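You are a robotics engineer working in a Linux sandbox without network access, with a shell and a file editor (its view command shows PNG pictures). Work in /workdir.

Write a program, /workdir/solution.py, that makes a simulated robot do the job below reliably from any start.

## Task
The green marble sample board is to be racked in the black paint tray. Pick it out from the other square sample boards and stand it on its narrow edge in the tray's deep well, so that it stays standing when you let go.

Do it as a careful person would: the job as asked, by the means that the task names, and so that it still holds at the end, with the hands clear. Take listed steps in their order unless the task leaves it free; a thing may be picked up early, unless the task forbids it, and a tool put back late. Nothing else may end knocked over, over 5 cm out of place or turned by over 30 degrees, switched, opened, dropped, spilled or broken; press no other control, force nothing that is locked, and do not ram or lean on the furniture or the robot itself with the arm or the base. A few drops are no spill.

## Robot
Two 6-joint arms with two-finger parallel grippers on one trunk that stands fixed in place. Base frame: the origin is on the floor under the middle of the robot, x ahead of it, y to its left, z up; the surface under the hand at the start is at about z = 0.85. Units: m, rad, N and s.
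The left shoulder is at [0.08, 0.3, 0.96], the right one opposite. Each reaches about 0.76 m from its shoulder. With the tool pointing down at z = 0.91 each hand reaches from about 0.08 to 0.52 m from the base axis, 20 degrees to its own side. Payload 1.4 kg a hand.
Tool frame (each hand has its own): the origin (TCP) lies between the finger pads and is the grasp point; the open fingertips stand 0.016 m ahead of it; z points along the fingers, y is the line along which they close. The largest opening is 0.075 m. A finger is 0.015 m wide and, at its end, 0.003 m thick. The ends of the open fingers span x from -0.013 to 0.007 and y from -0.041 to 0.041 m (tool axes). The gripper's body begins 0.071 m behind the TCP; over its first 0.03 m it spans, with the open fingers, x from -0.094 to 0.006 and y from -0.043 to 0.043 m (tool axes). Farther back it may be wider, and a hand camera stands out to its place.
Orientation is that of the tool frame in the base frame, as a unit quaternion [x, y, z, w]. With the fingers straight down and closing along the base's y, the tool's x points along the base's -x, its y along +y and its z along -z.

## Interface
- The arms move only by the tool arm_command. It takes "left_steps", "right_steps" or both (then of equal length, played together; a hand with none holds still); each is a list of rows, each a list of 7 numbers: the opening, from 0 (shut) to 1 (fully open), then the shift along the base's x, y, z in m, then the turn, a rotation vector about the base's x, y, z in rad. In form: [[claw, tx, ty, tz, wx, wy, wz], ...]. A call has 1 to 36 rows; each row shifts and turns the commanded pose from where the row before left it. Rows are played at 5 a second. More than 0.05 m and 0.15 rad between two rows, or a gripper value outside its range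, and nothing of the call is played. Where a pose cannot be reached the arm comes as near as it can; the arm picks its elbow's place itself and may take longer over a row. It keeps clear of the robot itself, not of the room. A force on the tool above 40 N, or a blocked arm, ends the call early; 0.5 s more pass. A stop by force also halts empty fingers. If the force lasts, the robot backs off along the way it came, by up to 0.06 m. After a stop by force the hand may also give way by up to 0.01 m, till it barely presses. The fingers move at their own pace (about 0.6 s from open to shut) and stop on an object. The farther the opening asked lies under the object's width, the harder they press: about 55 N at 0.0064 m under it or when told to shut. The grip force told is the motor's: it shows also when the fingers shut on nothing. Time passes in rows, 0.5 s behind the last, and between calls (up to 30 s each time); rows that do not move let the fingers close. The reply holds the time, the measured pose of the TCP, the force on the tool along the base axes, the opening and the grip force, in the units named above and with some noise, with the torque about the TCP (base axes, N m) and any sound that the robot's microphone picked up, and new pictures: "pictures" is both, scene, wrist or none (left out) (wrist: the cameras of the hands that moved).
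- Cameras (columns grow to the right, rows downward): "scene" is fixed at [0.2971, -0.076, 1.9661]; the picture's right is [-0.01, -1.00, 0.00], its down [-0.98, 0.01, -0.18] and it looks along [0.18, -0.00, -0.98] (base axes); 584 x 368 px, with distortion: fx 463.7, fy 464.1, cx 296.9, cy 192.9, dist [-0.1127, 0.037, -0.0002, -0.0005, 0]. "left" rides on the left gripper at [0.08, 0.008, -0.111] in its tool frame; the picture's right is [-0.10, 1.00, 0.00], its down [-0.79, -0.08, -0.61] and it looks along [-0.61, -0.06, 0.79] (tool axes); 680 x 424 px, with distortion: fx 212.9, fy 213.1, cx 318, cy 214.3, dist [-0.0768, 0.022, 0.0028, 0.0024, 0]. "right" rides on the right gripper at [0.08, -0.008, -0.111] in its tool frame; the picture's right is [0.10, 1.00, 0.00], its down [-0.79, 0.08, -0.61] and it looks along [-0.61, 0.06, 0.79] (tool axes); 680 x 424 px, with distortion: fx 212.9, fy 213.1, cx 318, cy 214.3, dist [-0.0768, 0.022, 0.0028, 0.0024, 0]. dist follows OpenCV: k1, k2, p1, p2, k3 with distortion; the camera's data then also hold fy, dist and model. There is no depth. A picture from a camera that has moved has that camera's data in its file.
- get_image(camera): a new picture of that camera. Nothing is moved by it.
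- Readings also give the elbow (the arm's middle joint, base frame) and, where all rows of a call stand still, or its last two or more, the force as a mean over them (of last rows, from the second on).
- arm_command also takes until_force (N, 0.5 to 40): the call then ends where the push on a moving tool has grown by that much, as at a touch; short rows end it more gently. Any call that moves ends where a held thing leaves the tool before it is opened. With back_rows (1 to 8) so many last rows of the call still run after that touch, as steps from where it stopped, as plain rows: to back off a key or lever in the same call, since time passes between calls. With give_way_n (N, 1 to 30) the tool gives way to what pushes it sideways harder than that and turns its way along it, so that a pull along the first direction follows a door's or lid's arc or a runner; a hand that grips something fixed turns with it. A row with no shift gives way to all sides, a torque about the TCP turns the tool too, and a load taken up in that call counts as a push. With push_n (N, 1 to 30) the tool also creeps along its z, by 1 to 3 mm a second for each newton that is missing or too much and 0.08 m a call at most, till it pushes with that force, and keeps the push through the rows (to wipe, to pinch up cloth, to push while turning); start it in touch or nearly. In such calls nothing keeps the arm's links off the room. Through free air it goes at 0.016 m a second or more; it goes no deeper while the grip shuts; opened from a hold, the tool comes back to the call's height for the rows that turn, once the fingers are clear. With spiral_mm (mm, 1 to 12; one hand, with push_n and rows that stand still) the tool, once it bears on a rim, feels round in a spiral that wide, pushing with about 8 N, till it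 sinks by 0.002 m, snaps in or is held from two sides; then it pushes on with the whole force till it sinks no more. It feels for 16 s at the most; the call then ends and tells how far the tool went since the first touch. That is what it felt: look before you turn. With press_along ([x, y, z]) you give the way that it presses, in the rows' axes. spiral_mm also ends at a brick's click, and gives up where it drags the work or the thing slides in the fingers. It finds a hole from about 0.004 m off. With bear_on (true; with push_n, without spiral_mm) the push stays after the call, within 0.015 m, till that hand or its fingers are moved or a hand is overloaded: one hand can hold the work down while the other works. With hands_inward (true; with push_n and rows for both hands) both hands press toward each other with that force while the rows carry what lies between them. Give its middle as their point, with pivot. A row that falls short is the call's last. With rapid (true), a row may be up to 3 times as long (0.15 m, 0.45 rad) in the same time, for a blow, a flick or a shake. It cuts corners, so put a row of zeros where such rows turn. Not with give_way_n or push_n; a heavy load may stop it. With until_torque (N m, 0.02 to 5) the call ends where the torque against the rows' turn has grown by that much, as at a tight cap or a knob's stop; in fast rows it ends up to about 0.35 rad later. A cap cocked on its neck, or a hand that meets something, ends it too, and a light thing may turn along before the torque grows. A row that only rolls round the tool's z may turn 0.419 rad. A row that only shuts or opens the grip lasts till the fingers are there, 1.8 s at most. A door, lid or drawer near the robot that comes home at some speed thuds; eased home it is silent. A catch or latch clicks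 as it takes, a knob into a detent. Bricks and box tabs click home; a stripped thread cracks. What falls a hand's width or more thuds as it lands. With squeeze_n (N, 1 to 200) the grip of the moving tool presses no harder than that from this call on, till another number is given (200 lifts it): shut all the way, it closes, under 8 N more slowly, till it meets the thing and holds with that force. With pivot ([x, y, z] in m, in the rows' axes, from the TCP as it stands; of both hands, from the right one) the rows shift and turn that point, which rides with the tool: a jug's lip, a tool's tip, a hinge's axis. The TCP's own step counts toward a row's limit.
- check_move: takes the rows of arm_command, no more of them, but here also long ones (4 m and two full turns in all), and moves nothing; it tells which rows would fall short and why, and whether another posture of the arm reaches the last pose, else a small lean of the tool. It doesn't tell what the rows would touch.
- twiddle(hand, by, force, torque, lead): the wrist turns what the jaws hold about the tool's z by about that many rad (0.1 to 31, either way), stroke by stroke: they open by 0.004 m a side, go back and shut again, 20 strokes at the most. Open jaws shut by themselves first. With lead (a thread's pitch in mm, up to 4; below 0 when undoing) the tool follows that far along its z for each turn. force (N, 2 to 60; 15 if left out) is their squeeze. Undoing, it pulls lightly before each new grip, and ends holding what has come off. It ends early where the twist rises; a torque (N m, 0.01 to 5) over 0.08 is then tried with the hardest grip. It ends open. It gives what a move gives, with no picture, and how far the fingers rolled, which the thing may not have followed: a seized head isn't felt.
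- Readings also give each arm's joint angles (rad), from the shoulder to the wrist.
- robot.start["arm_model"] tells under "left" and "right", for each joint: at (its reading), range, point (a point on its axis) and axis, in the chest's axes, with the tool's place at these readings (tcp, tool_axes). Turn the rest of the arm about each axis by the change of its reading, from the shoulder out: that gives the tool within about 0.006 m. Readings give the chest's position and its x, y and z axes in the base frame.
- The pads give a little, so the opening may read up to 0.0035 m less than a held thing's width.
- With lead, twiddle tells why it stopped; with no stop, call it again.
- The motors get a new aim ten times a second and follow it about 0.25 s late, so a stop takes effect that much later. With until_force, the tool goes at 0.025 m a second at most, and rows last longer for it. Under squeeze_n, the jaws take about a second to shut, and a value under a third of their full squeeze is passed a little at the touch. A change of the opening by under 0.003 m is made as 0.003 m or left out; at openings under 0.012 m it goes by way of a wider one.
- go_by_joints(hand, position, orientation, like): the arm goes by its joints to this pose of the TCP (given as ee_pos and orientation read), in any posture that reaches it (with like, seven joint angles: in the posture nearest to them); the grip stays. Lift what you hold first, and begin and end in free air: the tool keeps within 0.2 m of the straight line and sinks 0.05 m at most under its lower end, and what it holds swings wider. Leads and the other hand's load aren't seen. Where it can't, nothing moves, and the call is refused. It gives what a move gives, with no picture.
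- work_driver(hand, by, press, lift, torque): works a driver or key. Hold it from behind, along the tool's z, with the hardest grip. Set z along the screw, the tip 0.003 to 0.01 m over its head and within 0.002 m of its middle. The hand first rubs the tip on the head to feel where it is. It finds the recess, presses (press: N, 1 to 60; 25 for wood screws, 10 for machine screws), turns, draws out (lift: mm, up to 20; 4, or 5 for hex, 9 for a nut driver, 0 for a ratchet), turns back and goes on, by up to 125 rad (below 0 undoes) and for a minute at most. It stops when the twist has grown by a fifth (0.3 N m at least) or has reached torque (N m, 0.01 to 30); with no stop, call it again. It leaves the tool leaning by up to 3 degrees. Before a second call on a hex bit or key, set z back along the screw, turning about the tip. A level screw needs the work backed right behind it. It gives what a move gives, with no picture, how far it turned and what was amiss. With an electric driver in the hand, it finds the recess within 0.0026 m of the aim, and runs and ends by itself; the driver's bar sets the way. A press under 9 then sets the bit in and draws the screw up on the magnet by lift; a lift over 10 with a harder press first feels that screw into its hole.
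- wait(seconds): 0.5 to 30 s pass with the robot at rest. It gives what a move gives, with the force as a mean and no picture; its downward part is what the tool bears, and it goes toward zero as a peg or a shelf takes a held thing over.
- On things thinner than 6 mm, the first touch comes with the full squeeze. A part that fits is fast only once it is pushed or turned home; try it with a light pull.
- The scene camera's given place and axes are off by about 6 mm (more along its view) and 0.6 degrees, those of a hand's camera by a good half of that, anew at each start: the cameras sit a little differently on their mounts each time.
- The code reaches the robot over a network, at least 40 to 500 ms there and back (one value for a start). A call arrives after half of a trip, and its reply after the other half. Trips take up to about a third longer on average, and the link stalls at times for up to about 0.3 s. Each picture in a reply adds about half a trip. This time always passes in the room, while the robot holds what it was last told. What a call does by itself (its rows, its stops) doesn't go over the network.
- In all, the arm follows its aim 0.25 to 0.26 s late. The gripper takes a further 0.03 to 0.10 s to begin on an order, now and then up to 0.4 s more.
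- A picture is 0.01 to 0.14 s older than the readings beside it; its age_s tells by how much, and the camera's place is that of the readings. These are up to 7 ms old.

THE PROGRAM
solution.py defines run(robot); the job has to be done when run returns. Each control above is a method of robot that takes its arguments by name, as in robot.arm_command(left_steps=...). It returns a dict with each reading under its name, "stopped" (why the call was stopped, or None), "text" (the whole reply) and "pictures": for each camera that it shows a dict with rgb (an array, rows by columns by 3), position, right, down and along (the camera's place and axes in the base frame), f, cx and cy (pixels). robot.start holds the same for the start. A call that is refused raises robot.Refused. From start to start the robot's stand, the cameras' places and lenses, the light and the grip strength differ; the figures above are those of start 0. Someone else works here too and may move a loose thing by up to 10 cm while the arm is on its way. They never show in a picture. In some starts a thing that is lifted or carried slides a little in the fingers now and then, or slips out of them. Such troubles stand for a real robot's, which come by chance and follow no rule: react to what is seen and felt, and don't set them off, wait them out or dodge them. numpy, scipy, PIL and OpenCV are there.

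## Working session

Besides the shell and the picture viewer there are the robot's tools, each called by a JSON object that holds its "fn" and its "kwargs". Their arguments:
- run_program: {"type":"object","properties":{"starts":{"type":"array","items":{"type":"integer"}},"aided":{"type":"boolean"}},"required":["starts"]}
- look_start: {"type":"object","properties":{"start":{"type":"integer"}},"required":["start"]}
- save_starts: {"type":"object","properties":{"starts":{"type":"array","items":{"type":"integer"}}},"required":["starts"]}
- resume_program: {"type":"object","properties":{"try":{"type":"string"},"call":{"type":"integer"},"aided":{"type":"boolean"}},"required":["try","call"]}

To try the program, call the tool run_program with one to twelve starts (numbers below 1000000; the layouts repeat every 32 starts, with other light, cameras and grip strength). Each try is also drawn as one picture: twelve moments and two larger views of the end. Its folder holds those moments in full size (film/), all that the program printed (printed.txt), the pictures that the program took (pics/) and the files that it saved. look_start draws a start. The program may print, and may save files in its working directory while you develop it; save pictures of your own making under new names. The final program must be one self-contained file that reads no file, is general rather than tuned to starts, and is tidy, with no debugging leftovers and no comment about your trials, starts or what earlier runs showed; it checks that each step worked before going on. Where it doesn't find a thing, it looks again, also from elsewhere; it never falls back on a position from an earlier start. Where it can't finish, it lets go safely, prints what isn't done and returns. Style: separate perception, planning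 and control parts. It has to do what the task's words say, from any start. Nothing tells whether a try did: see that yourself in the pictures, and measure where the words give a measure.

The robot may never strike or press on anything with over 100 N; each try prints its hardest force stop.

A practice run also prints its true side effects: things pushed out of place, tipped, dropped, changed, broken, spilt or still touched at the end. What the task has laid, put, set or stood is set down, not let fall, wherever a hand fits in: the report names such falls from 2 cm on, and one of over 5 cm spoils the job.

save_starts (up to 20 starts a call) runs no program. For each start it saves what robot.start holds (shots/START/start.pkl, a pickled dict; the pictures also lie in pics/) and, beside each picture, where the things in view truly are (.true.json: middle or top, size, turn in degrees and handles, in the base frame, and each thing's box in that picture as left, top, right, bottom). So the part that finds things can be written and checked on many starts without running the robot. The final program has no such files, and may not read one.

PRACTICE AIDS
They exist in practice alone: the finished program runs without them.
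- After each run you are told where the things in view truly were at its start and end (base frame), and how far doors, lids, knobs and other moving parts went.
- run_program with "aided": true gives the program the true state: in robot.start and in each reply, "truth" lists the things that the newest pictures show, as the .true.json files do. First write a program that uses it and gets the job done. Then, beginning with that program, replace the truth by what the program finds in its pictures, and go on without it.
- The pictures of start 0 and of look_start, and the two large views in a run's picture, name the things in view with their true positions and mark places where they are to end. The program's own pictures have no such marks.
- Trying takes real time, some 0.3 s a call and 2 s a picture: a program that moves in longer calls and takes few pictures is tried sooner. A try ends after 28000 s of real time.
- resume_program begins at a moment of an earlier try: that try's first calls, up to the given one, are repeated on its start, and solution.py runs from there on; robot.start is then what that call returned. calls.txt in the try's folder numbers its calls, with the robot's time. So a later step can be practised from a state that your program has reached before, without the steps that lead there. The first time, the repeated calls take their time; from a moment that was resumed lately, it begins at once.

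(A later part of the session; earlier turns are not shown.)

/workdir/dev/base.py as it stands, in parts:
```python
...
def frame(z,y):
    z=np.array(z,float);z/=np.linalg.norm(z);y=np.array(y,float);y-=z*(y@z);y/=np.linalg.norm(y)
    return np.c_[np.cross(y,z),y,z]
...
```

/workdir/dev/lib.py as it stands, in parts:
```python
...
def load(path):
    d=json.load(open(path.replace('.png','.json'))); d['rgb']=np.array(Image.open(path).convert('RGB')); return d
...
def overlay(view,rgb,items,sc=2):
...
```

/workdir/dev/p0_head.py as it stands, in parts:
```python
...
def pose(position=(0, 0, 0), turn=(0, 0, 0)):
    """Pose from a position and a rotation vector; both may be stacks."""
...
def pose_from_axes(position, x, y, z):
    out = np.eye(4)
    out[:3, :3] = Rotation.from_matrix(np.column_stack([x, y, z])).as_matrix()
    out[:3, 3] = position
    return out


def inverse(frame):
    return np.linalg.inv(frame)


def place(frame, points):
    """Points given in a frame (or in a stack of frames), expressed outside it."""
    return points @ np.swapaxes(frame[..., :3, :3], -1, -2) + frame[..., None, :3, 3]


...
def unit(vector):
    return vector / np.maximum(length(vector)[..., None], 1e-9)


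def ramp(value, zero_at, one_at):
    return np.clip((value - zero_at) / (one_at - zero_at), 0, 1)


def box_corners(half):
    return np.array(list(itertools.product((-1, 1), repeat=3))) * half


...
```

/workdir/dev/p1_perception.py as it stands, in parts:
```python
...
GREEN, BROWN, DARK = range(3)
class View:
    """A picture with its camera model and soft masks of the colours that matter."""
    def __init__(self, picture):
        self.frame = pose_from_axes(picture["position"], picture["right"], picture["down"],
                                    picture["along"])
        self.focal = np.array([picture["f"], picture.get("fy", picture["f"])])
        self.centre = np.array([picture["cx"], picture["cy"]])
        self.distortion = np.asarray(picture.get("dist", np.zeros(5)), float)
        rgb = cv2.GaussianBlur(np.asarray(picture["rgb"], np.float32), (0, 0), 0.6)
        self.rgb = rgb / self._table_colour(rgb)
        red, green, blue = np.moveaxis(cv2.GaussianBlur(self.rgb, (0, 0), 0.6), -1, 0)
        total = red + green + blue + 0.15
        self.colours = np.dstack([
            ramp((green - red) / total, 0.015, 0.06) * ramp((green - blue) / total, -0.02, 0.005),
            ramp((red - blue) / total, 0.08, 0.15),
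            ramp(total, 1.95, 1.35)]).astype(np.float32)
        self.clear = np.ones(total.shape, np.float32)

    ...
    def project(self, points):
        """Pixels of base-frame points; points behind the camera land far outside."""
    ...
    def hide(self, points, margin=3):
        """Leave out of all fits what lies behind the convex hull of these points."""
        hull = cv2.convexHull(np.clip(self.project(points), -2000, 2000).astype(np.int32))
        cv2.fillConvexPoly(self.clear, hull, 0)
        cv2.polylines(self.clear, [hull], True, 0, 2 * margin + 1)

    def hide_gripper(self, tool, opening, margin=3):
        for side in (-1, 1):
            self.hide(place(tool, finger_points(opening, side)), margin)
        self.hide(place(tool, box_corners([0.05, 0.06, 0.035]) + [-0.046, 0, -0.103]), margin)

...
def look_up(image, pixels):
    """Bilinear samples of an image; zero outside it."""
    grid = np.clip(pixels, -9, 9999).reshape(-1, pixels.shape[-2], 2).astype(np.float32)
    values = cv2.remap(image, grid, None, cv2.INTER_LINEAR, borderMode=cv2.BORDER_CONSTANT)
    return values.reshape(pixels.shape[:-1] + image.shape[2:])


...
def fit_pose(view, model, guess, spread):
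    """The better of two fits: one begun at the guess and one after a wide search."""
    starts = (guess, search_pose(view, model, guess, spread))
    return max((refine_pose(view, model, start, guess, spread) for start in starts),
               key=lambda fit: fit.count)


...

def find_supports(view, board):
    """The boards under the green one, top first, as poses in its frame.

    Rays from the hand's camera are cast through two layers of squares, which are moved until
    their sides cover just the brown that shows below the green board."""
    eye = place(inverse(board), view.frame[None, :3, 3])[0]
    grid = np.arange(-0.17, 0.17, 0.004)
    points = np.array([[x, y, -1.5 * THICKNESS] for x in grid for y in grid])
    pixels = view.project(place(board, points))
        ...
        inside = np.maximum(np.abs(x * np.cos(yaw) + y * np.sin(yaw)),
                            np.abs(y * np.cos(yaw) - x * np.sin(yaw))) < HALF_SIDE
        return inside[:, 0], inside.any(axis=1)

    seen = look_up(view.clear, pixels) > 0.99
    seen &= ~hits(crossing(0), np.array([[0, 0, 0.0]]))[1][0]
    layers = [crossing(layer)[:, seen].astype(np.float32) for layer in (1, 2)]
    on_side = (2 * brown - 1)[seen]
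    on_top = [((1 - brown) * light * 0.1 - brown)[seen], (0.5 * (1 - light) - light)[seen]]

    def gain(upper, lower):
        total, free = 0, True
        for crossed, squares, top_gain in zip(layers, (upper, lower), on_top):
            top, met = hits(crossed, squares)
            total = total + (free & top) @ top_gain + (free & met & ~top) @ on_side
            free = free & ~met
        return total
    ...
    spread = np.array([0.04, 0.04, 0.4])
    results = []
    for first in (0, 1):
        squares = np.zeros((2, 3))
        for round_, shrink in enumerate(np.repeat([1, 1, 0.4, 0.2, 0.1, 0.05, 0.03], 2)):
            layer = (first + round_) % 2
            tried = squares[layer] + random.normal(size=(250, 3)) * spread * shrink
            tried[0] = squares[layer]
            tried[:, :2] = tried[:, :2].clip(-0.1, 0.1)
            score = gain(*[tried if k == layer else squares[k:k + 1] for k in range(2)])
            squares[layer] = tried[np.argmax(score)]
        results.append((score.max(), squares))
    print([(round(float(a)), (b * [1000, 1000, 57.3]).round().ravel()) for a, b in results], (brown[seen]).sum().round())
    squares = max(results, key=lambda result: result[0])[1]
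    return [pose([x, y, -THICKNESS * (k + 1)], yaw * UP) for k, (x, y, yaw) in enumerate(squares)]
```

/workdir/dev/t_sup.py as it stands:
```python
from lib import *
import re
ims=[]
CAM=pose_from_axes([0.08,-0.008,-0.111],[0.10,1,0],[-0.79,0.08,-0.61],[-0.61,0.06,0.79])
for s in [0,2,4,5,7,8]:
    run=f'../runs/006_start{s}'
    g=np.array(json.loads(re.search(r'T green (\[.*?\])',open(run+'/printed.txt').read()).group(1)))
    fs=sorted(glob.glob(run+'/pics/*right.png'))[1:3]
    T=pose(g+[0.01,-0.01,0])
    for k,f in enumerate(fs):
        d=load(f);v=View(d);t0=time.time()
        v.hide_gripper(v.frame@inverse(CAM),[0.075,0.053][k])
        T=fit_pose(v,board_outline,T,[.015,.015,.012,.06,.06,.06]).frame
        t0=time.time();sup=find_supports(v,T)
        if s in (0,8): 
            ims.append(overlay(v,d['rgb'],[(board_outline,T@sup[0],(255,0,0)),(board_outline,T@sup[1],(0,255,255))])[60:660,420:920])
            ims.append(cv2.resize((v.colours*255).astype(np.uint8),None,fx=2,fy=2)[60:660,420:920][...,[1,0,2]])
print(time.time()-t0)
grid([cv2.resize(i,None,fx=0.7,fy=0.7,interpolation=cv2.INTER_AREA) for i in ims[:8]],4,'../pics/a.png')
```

View /workdir/pics/a.png

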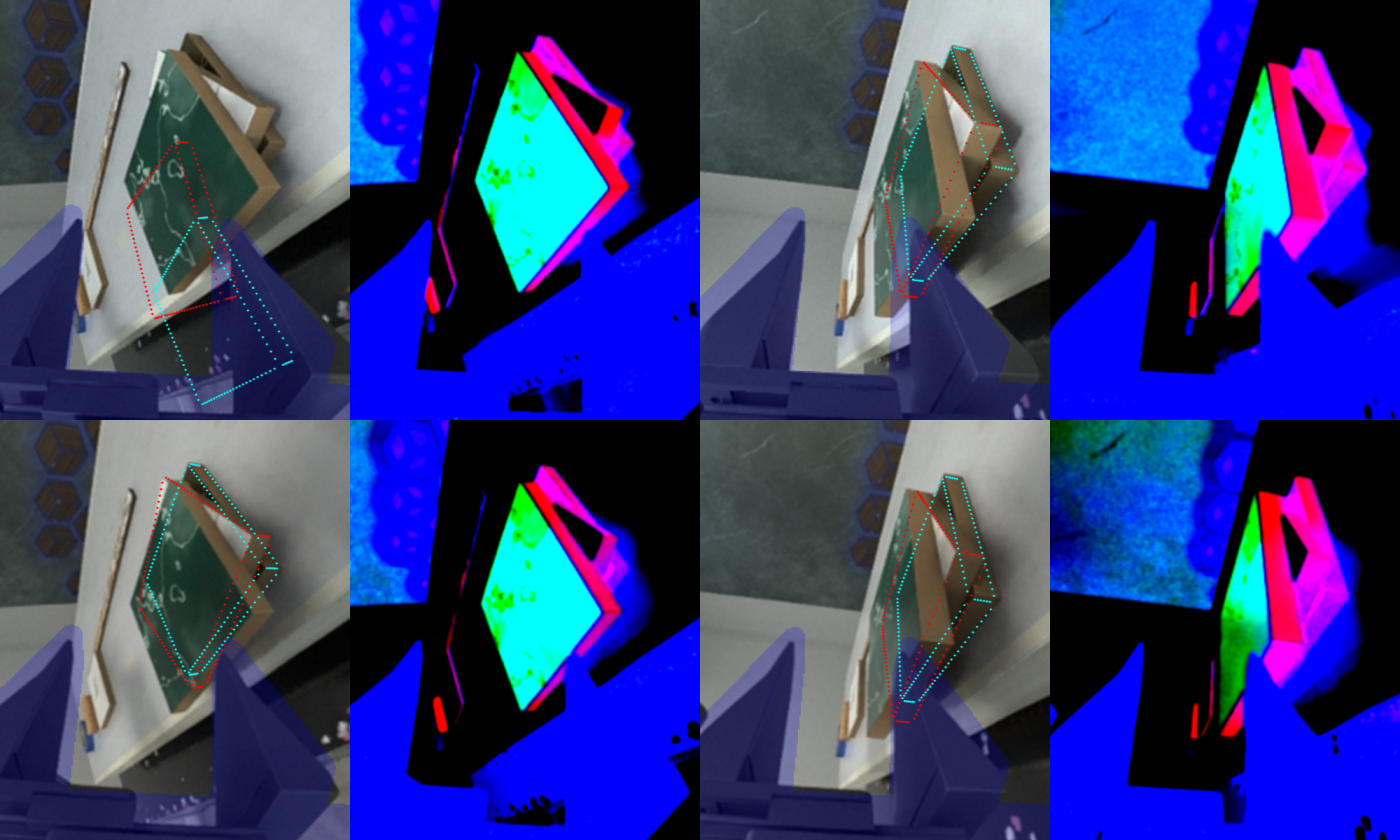

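```bash
cd /workdir/dev && python3 - <<'EOF'
s=open('p1_perception.py').read()
s=s.replace("on_top = [((1 - brown) * light * 0.1 - brown)[seen], (0.5 * (1 - light) - light)[seen]]","on_top = [-np.maximum(brown, 0.3 * (1 - light))[seen], (0.7 * brown - light * (1 - brown))[seen]]")
s=s.replace("clip(-0.1, 0.1)","clip(-0.07, 0.07)")
open('p1_perception.py','w').write(s)
s=open('t_sup.py').read()
s=s.replace("for s in [0,2,4,5,7,8]:","for s in [0,2,4,5,6,7,8,9,10,11,12]:").replace("if s in (0,8): ","if s in (4,5,6,11) and k==0:")
open('t_sup.py','w').write(s)
EOF
python3 t_sup.py | sed 's/array//g; s/\.,/,/g; s/  */ /g'
```

```text
[(95, ([28, -1, 16, 42, 2, -0.])), (95, ([29, -1, 15, 42, 2, -0.]))] 130.0
[(255, ([28, -2, 16, 39, 2, -1.])), (259, ([28, -1, 16, 42, 2, 0.]))] 335.0
[(69, ([29, -3, 14, 43, 1, 0.])), (72, ([28, -2, 16, 39, 2, -0.]))] 131.0
[(260, ([26, -2, 16, 48, 3, -1.])), (258, ([26, -3, 17, 42, 2, 0.]))] 395.0
[(19, ([ 67, 24, -35, 39, 25, 12.])), (19, ([ 52, 19, -24, 39, 25, 12.]))] 81.0
[(100, ([23, -1, 18, 70, 26, 41.])), (89, ([23, -1, 18, 67, 43, -0.]))] 276.0
[(57, ([29, -3, 15, 39, 3, -0.])), (57, ([30, -3, 14, 40, 3, -1.]))] 144.0
[(317, ([20, -4, 18, 43, 5, 0.])), (294, ([17, -1, 20, 39, 25, 4.]))] 533.0
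[(41, ([23, -1, 19, 41, 4, -1.])), (41, ([25, -1, 18, 41, 4, -1.]))] 110.0
[(93, ([28, -2, 15, 45, 1, 1.])), (94, ([27, -2, 16, 45, 1, 1.]))] 244.0
[(119, ([28, -1, 16, 42, 3, 1.])), (118, ([30, -1, 14, 40, 2, -1.]))] 160.0
[(325, ([26, -3, 15, 44, 4, -1.])), (326, ([26, -3, 16, 42, 3, 0.]))] 411.0
[(73, ([14, 2, 26, 44, 2, -1.])), (91, ([28, -2, 16, 43, 2, 0.]))] 142.0
[(317, ([25, -3, 16, 43, 3, 0.])), (318, ([26, -2, 16, 43, 4, -0.]))] 419.0
[(48, ([29, -2, 14, 42, 1, 1.])), (49, ([29, -2, 15, 48, 10, -9.]))] 105.0
[(166, ([29, -2, 16, 47, 5, -0.])), (167, ([28, -2, 15, 45, 1, 1.]))] 292.0
[(82, ([29, -2, 14, 42, 2, 1.])), (82, ([28, -2, 16, 43, 2, 0.]))] 123.0
[(294, ([27, -2, 16, 43, 2, -1.])), (295, ([27, -3, 15, 42, 3, -0.]))] 385.0
[(46, ([25, -1, 19, 42, 2, 0.])), (40, ([25, -3, 17, 45, 8, -5.]))] 104.0
[(96, ([25, -3, 16, 42, 2, 0.])), (77, ([22, 0, 20, 50, 22, 11.]))] 260.0
[(62, ([26, -1, 17, 42, 2, -0.])), (62, ([28, -1, 17, 44, 3, -1.]))] 157.0
[(175, ([30, -3, 14, 42, 2, -0.])), (176, ([28, -2, 15, 41, 0, 1.]))] 320.0
0.7836833000183105
```

View /workdir/pics/a.png

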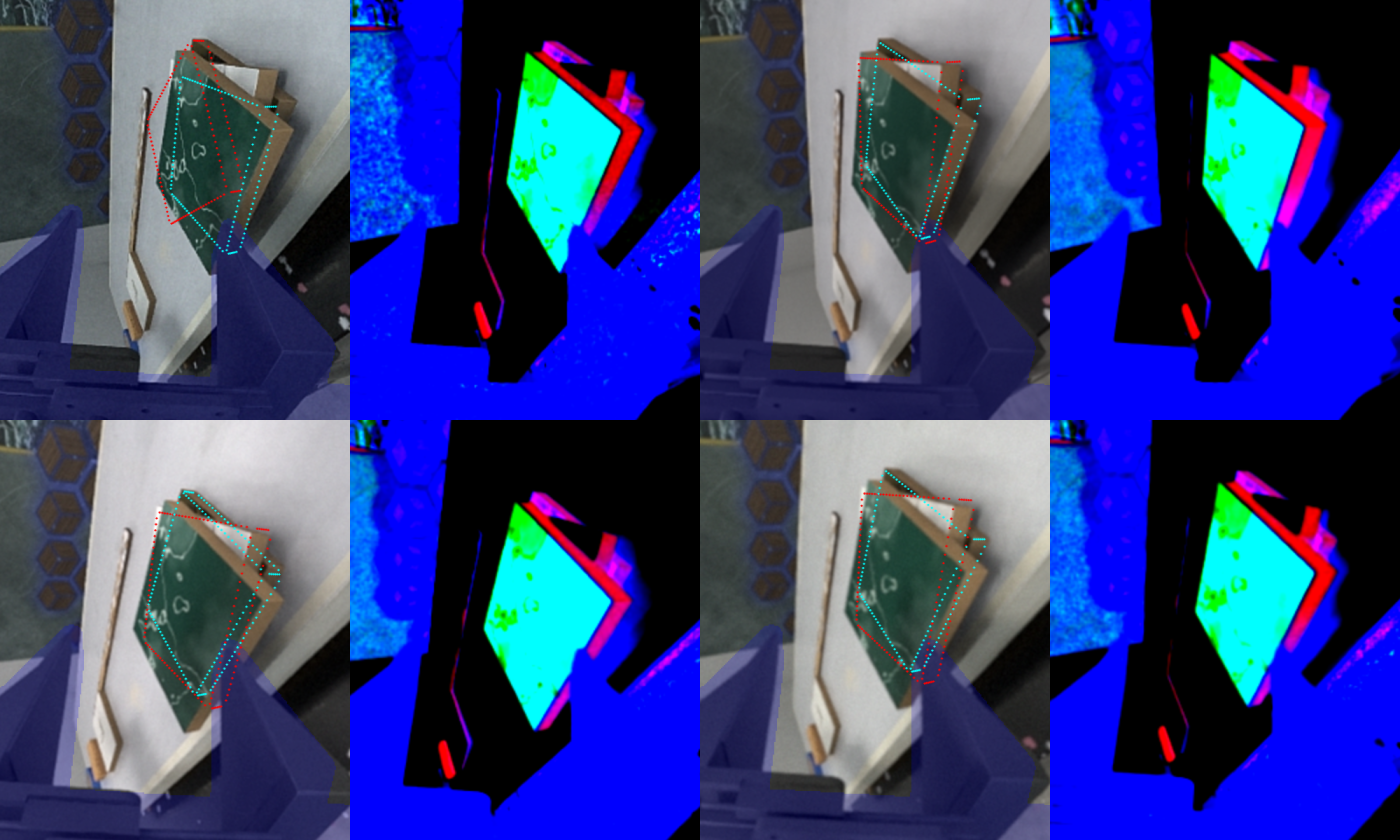

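```bash
cd /workdir/dev && python3 - <<'EOF'
s=open('p1_perception.py').read()
s=s.replace("ramp((red - blue) / total, 0.08, 0.15),","ramp((red - blue) / total, 0.055, 0.11),")
i=s.index('def find_supports')
s=s[:i]+'''class Supports:
    """The two layers of boards under the green one, found in its frame.

    Rays from the hand's camera are cast through two squares, which are moved until their
    sides cover just the brown that shows below the green board."""

    def __init__(self):
        self.squares = np.zeros((2, 3))
        self.crossings = np.zeros((2, 4, 0, 2), np.float32)
        self.brown, self.light = np.zeros((2, 0))

    @property
    def frames(self):
        return [pose([x, y, -THICKNESS * (layer + 1)], yaw * UP)
                for layer, (x, y, yaw) in enumerate(self.squares)]

    def add_view(self, view, board):
        eye = place(inverse(board), view.frame[None, :3, 3])[0]
        grid = np.arange(-0.16, 0.16, 0.004)
        points = np.array([[x, y, -1.5 * THICKNESS] for x in grid for y in grid])
        heights = THICKNESS * (0.5 - np.arange(3)[:, None] - np.linspace(0, 1, 4))[..., None, None]
        crossings = (eye + (points - eye) * (heights - eye[2]) / (points[:, 2:] - eye[2]))[..., :2]
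        pixels = view.project(place(board, points))
        seen = (look_up(view.clear, pixels) > 0.99) & ~self._hits(crossings[0], np.zeros((1, 3)))[1][0]
        brightness = look_up(view.rgb, pixels).mean(axis=1)
        self.crossings = np.concatenate([self.crossings, crossings[1:, :, seen].astype(np.float32)], axis=2)
        self.brown = np.append(self.brown, look_up(view.colours, pixels)[seen, BROWN])
        self.light = np.append(self.light, ramp(brightness[seen], 0.4, 0.6))
        self._fit()

    @staticmethod
    def _hits(crossings, squares):
        """Which rays meet the top of each square, and which meet it at all."""
        x, y, yaw = squares.T.astype(np.float32)[..., None, None]
        x, y = crossings[..., 0] - x, crossings[..., 1] - y
        inside = np.maximum(np.abs(x * np.cos(yaw) + y * np.sin(yaw)),
                            np.abs(y * np.cos(yaw) - x * np.sin(yaw))) < HALF_SIDE
        return inside[:, 0], inside.any(axis=1)

    def _agreement(self, upper, lower):
        tops = (-np.maximum(self.brown, 0.3 * (1 - self.light)),
                0.7 * self.brown - self.light * (1 - self.brown))
        total, free = 0, True
        for crossings, squares, on_top in zip(self.crossings, (upper, lower), tops):
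            top, met = self._hits(crossings, squares)
            total = total + (free & top) @ on_top + (free & met & ~top) @ (2 * self.brown - 1)
            free = free & ~met
        return total

    def _fit(self):
        random = np.random.default_rng(0)
        results = []
        for first, squares in enumerate((self.squares.copy(), np.zeros((2, 3)))):
            for turn, shrink in enumerate(np.repeat([1, 1, 0.4, 0.2, 0.1, 0.05, 0.03], 2)):
                layer = (first + turn) % 2
                tried = squares[layer] + random.normal(size=(200, 3)) * [0.04, 0.04, 0.4] * shrink
                tried[0] = squares[layer]
                tried[:, :2] = tried[:, :2].clip(-0.07, 0.07)
                score = self._agreement(*[tried if k == layer else squares[k:k + 1] for k in range(2)])
                squares[layer] = tried[np.argmax(score)]
            results.append((score.max(), squares))
        self.squares = max(results, key=lambda result: result[0])[1]


'''
open('p1_perception.py','w').write(s)
EOF
cat >> lib.py <<'EOF'
_st=pickle.load(open(_d+'/../shots/0/start.pkl','rb'))
_p=_st['pictures']['right']
CAM=inverse(pose(_st['right_ee_pos'],Rotation.from_quat(_st['right_orientation']).as_rotvec()))@pose_from_axes(_p['position'],_p['right'],_p['down'],_p['along'])
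EOF
cat > t_place.py <<'EOF'
from lib import *
import re
ims=[]
for s in [0,2,7,10,11]:
    run=f'../runs/006_start{s}'
    steps=[];cur={}
    for line in open(run+'/printed.txt'):
        if line.startswith('    T'):
            n=line.split()[1];cur[n]=line[line.index('['):].strip()
            if steps: steps[-1][1].update(cur)
        else: steps.append((line.split()[0],dict(cur),float(re.search(r' w (\S+)',line).group(1))))
    hold=None;tray=None
    for k,(tag,tr,w) in enumerate(steps):
        f=f'{run}/pics/{k+2:03d}_right.png'
        if not os.path.exists(f) or tag not in ('shut','lift','lift2','over','above','down'): continue
        d=load(f);v=View(d);tool=v.frame@inverse(CAM);v.hide_gripper(tool,w,0)
        g=json.loads(re.match(r'\[.*?\]',tr['green']).group(0))
        if hold is None:
            hold=inverse(tool)@pose(g);z=np.array([0,-1,0.]);x=unit(hold[:3,0]*[1,0,1]);hold=pose_from_axes(hold[:3,3]*[1,0,1],x,np.cross(z,x),z)
        v0=View(d)
        fit=fit_pose(v0,board_outline,tool@hold,[.012,.012,.003,.02,.02,.12]);hold=inverse(tool)@fit.frame
        h=inverse(hold)
        o='%2d %-6s tcp in board %s dir %5.1f n %s %.2f'%(s,tag,(h[:3,3]*1000).round(1),np.degrees(np.arctan2(h[1,2],h[0,2])),np.degrees(hold[[0,2],2]).round(1),fit.share)
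        items=[(board_outline,fit.frame,(255,0,0))]
        if tag in ('over','above','down'):
            t=np.array(json.loads(re.match(r'\[.*?\]',tr['tray']).group(0)));t[2]=.85
            v.hide_gripper(tool,w);v.hide(place(fit.frame,box_corners(BOARD_HALF)))
            ft=fit_pose(v,tray_outline,pose(t+[.01,.01,0]) if tray is None else tray,[.02,.02,.015,.06,.06,.06] if tray is None else [.006,.006,.005,.02,.02,.02]);tray=ft.frame
            b=pose(t)@inverse(tray)@fit.frame
            o+=' | %.2f e%d err %s tilt %.1f foot %.4f | true %s'%(ft.share,ft.edges,((b[:3,3]-g)*1000).round(1),np.degrees(np.arccos(b[2,2])),place(b,box_corners(BOARD_HALF))[:,2].min(),tr['green'][tr['green'].index(']')+1:])
            items.append((tray_outline,tray,(255,255,0)))
        if s==7 and tag in('lift2','over','down') or s==0 and tag=='above': ims.append(overlay(v,d['rgb'],items)[:620,200:1000])
        print(o)
grid([cv2.resize(i,None,fx=0.8,fy=0.8,interpolation=cv2.INTER_AREA) for i in ims[:4]],2,'../pics/a.png')
EOF
python3 t_place.py
```

```text
 0 lift   tcp in board [-52.8 -43.7   3.7] dir  21.7 n [ 0.1 -0.3] 0.97
 0 lift2  tcp in board [-56.6 -45.8   3.9] dir  20.8 n [-0.5  0.1] 0.95
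 0 over   tcp in board [-61.8 -49.8   3.6] dir  21.7 n [-0.6  0.3] 0.95 | 1.00 e3 err [-0.2 -1.   0.5] tilt 87.7 foot 0.9357 | true  -177.0 88 [0.936, 1.115]
 0 above  tcp in board [-62.6 -50.3   3.6] dir  27.9 n [-0.4  0.2] 0.96 | 0.71 e2 err [19.9 -6.3  6. ] tilt 90.4 foot 0.8609 | true  -178.0 89 [0.855, 1.022]
 0 down   tcp in board [-62.7 -50.5   3.7] dir  27.7 n [-0.4  0.2] 0.99 | 1.00 e3 err [ 0.1  0.1 -1. ] tilt 89.0 foot 0.8530 | true  -178.0 89 [0.854, 1.022]
 2 lift   tcp in board [-68.2 -53.6   1. ] dir  23.1 n [0.1 0.7] 0.99
 2 lift2  tcp in board [-68.2 -53.5   1.1] dir  23.0 n [-0.   0.7] 0.92
 2 over   tcp in board [-68.1 -53.9   1.2] dir  23.2 n [-0.   0.5] 0.96 | 1.00 e3 err [-0.5 -0.9  2.6] tilt 86.7 foot 0.9622 | true  -175.0 86 [0.96, 1.151]
 2 above  tcp in board [-68.  -53.7   1.2] dir  23.1 n [-0.1  0.5] 0.96 | 1.00 e3 err [-1.1 -1.3 -0.1] tilt 86.4 foot 0.9394 | true  -175.0 86 [0.939, 1.122]
 2 down   tcp in board [-68.9 -52.7   1.2] dir  22.5 n [-0.   0.4] 0.98 | 1.00 e3 err [-0.7 -0.8 -0.3] tilt 85.6 foot 0.9084 | true  -175.0 86 [0.909, 1.091]
 2 down   tcp in board [-68.9 -52.8   1.3] dir  22.5 n [-0.1  0.4] 0.98 | 1.00 e3 err [-0.3 -0.3 -0.2] tilt 85.3 foot 0.8860 | true  -175.0 85 [0.887, 1.067]
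 2 down   tcp in board [-69.2 -53.3   1.3] dir  22.5 n [-0.   0.4] 0.98 | 0.97 e3 err [ 0.1 -0.5 -0.3] tilt 85.3 foot 0.8667 | true  -175.0 85 [0.868, 1.049]
 7 lift   tcp in board [-64.8 -53.4  -1.9] dir  23.1 n [0.2 0.2] 0.93
 7 lift2  tcp in board [-70.4 -56.3  -1.8] dir  24.1 n [ 0.3 -0. ] 0.95
 7 over   tcp in board [-70.7 -56.8  -1.7] dir  24.2 n [ 0.4 -0.1] 0.95 | 1.00 e3 err [ 0.3 -0.6 -0.6] tilt 90.6 foot 0.9374 | true  -180.0 91 [0.938, 1.116]
 7 above  tcp in board [-71.  -57.4  -1.6] dir  24.3 n [0.4 0.1] 0.99 | 0.94 e4 err [ 0.7 -0.6 -0.4] tilt 91.0 foot 0.8669 | true  180.0 91 [0.868, 1.029]
 7 down   tcp in board [-70.8 -56.9  -1.8] dir  24.1 n [0.4 0.2] 1.00 | 0.99 e4 err [ 0.3 -0.6 -1.1] tilt 91.2 foot 0.8533 | true  180.0 91 [0.854, 1.013]
10 shut   tcp in board [-69.1 -52.8   2.6] dir  21.8 n [-0.4  0.2] 0.94
10 lift   tcp in board [-68.8 -52.5   2.4] dir  21.8 n [-0.4  0.4] 0.96
10 lift2  tcp in board [-68.8 -52.6   2.5] dir  21.8 n [-0.4  0.3] 0.96
10 over   tcp in board [-68.4 -52.4   2.4] dir  21.7 n [-0.3  0.4] 0.94 | 1.00 e3 err [-0.7 -0.9  0.2] tilt 88.5 foot 0.9586 | true  -178.0 88 [0.958, 1.142]
10 above  tcp in board [-69.  -52.9   2.5] dir  21.6 n [-0.3  0.4] 0.96 | 0.88 e4 err [ 0.8 -1.1 -0.8] tilt 89.1 foot 0.8914 | true  -179.0 89 [0.892, 1.048]
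10 down   tcp in board [-69.7 -53.7   2.6] dir  22.0 n [-0.4  0.4] 0.96 | 0.91 e4 err [ 0.9 -1.2 -0.7] tilt 89.0 foot 0.8608 | true  -179.0 89 [0.862, 1.02]
10 down   tcp in board [-69.2 -53.2   2.5] dir  21.7 n [-0.3  0.5] 0.96 | 0.95 e4 err [ 1.1 -1.   0.2] tilt 89.3 foot 0.8537 | true  -179.0 89 [0.854, 1.011]
11 lift   tcp in board [-69.9 -52.4   0.6] dir  14.6 n [-0.8  0.6] 0.94
11 lift2  tcp in board [-79.4 -53.6   0.5] dir  15.4 n [-0.5 -0.2] 0.96
11 over   tcp in board [-77.8 -54.    0.3] dir  24.5 n [-0.4  0.4] 0.97 | 1.00 e3 err [-1.1 -0.9  1.5] tilt 90.0 foot 0.9510 | true  -179.0 90 [0.95, 1.128]
11 above  tcp in board [-78.3 -54.6   0.4] dir  24.8 n [-0.4  0.3] 0.95 | 0.95 e3 err [-0.2 -0.8  0.4] tilt 90.3 foot 0.9029 | true  -179.0 90 [0.903, 1.064]
11 down   tcp in board [-82.5 -53.    0.6] dir  27.7 n [-0.2  0. ] 0.92 | 0.92 e4 err [-0.2 -0.5 -0.8] tilt 90.0 foot 0.8643 | true  -179.0 90 [0.864, 1.037]
11 down   tcp in board [-84.2 -51.    0.7] dir  26.7 n [-0.4  0.1] 0.89 | 0.93 e4 err [-1.5 -1.  -1.8] tilt 90.2 foot 0.8551 | true  -179.0 90 [0.854, 1.026]
```

View /workdir/pics/a.png

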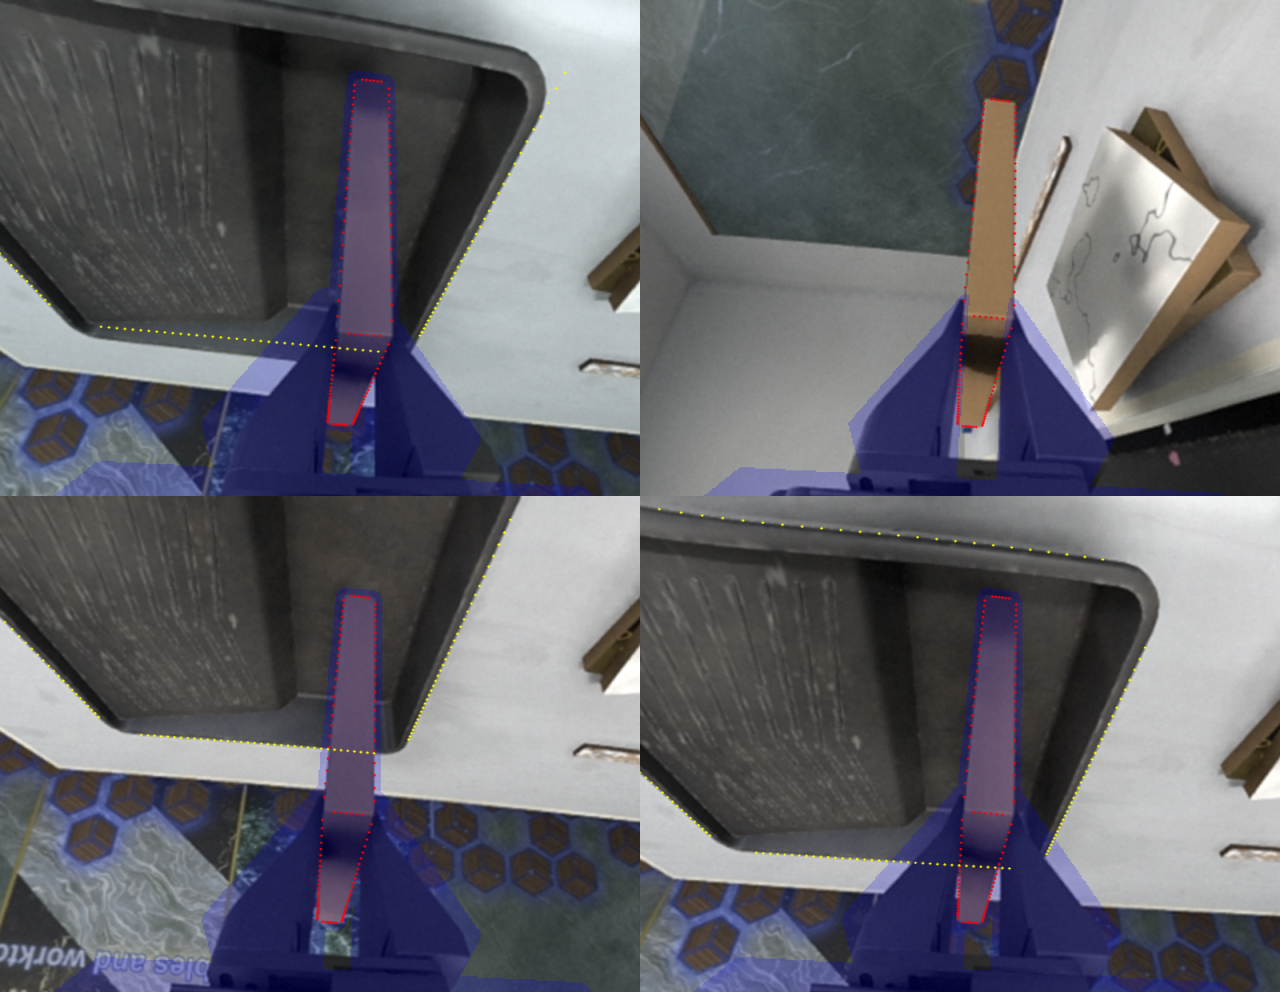

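```bash
cd /workdir; ls; ls dev runs; cat dev/p0_head.py
```

```text
dev
pics
runs
shots
solution.py
start0
dev:
base.py
kin.py
lib.py
mont.py
p0_head.py
p1_perception.py
t1.py
t_pile.py
t_place.py
t_scene.py
t_sup.py
t_wrist.py
vis.py

runs:
002_start1
004_start3
005_start3
006_start0
006_start1
006_start10
006_start11
006_start12
006_start2
006_start4
006_start5
006_start6
006_start7
006_start8
006_start9
007_start5
008_start0
009_start0
"""Rack the green marble sample board on its narrow edge in the paint tray's deep well.

The right hand takes the board by its faces where it overhangs what it lies on, turns it
upright, sets it on the floor of the well and lets go by degrees.  The arm's readings are
only roughly true, so every close move is steered by what the hand's camera sees.

Poses are 4 x 4 matrices in the base frame.  Board frame: origin in its middle, z out of the
marble face.  Tray frame: origin on the table under its middle, y toward the well, z up.
"""
import itertools

import cv2
import numpy as np
from scipy.spatial.transform import Rotation

TABLE_Z = 0.85
HALF_SIDE = 0.075
THICKNESS = 0.018
BOARD_HALF = np.array([HALF_SIDE, HALF_SIDE, THICKNESS / 2])

TRAY_HALF = np.array([0.14, 0.17])
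TRAY_HEIGHT = 0.065
WELL_MIDDLE = 0.096
WELL_HALF = np.array([0.12, 0.054])
WELL_FLOOR = 0.004

FULL_OPENING = 0.075
FINGERTIP = 0.016
UP = np.array([0.0, 0.0, 1.0])


# ======================================================================================
# Geometry
# ======================================================================================

def pose(position=(0, 0, 0), turn=(0, 0, 0)):
    """Pose from a position and a rotation vector; both may be stacks."""
    position, turn = np.broadcast_arrays(np.asarray(position, float), np.asarray(turn, float))
    out = np.zeros(position.shape[:-1] + (4, 4))
    out[..., :3, :3] = Rotation.from_rotvec(turn.reshape(-1, 3).copy()).as_matrix().reshape(
        position.shape + (3,))
    out[..., :3, 3] = position
    out[..., 3, 3] = 1
    return out


def pose_from_axes(position, x, y, z):
    out = np.eye(4)
    out[:3, :3] = Rotation.from_matrix(np.column_stack([x, y, z])).as_matrix()
    out[:3, 3] = position
    return out


def inverse(frame):
    return np.linalg.inv(frame)


def place(frame, points):
    """Points given in a frame (or in a stack of frames), expressed outside it."""
    return points @ np.swapaxes(frame[..., :3, :3], -1, -2) + frame[..., None, :3, 3]


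def shifted(frame, shift):
    """The frame moved along the base axes."""
    out = frame.copy()
    out[..., :3, 3] += shift
    return out


def difference(start, end):
    """Shift and turn, in base axes, that lead from one pose to another."""
    turn = end[..., :3, :3] @ np.swapaxes(start[..., :3, :3], -1, -2)
    return end[..., :3, 3] - start[..., :3, 3], Rotation.from_matrix(turn).as_rotvec()


def advanced(frame, shift, turn):
    """The pose that a shift and a turn in base axes lead to."""
    out = shifted(frame, shift)
    out[..., :3, :3] = Rotation.from_rotvec(turn).as_matrix() @ frame[..., :3, :3]
    return out


def length(vector):
    return np.linalg.norm(vector, axis=-1)


def unit(vector):
    return vector / np.maximum(length(vector)[..., None], 1e-9)


def ramp(value, zero_at, one_at):
    return np.clip((value - zero_at) / (one_at - zero_at), 0, 1)


def box_corners(half):
    return np.array(list(itertools.product((-1, 1), repeat=3))) * half


def box_distance(points, half):
    """Signed distance of points from a centred box, in as many dimensions as half has."""
    beyond = np.abs(points[..., :len(half)]) - half
    return length(np.maximum(beyond, 0)) + np.minimum(beyond.max(axis=-1), 0)


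def finger_points(opening, side):
    """Corners of one wedge-shaped finger in the tool frame: tip, knuckle and root."""
    points = np.array([[-0.013, 0, FINGERTIP], [0.007, 0, FINGERTIP],
                       [-0.013, 0.003, FINGERTIP], [0.007, 0.003, FINGERTIP],
                       [-0.012, 0.036, -0.04], [-0.06, 0.036, -0.04],
                       [-0.005, 0, -0.071], [-0.08, 0, -0.071], [-0.005, 0.012, -0.071]])
    points[:, 1] = side * (points[:, 1] + opening / 2)
    return points
```

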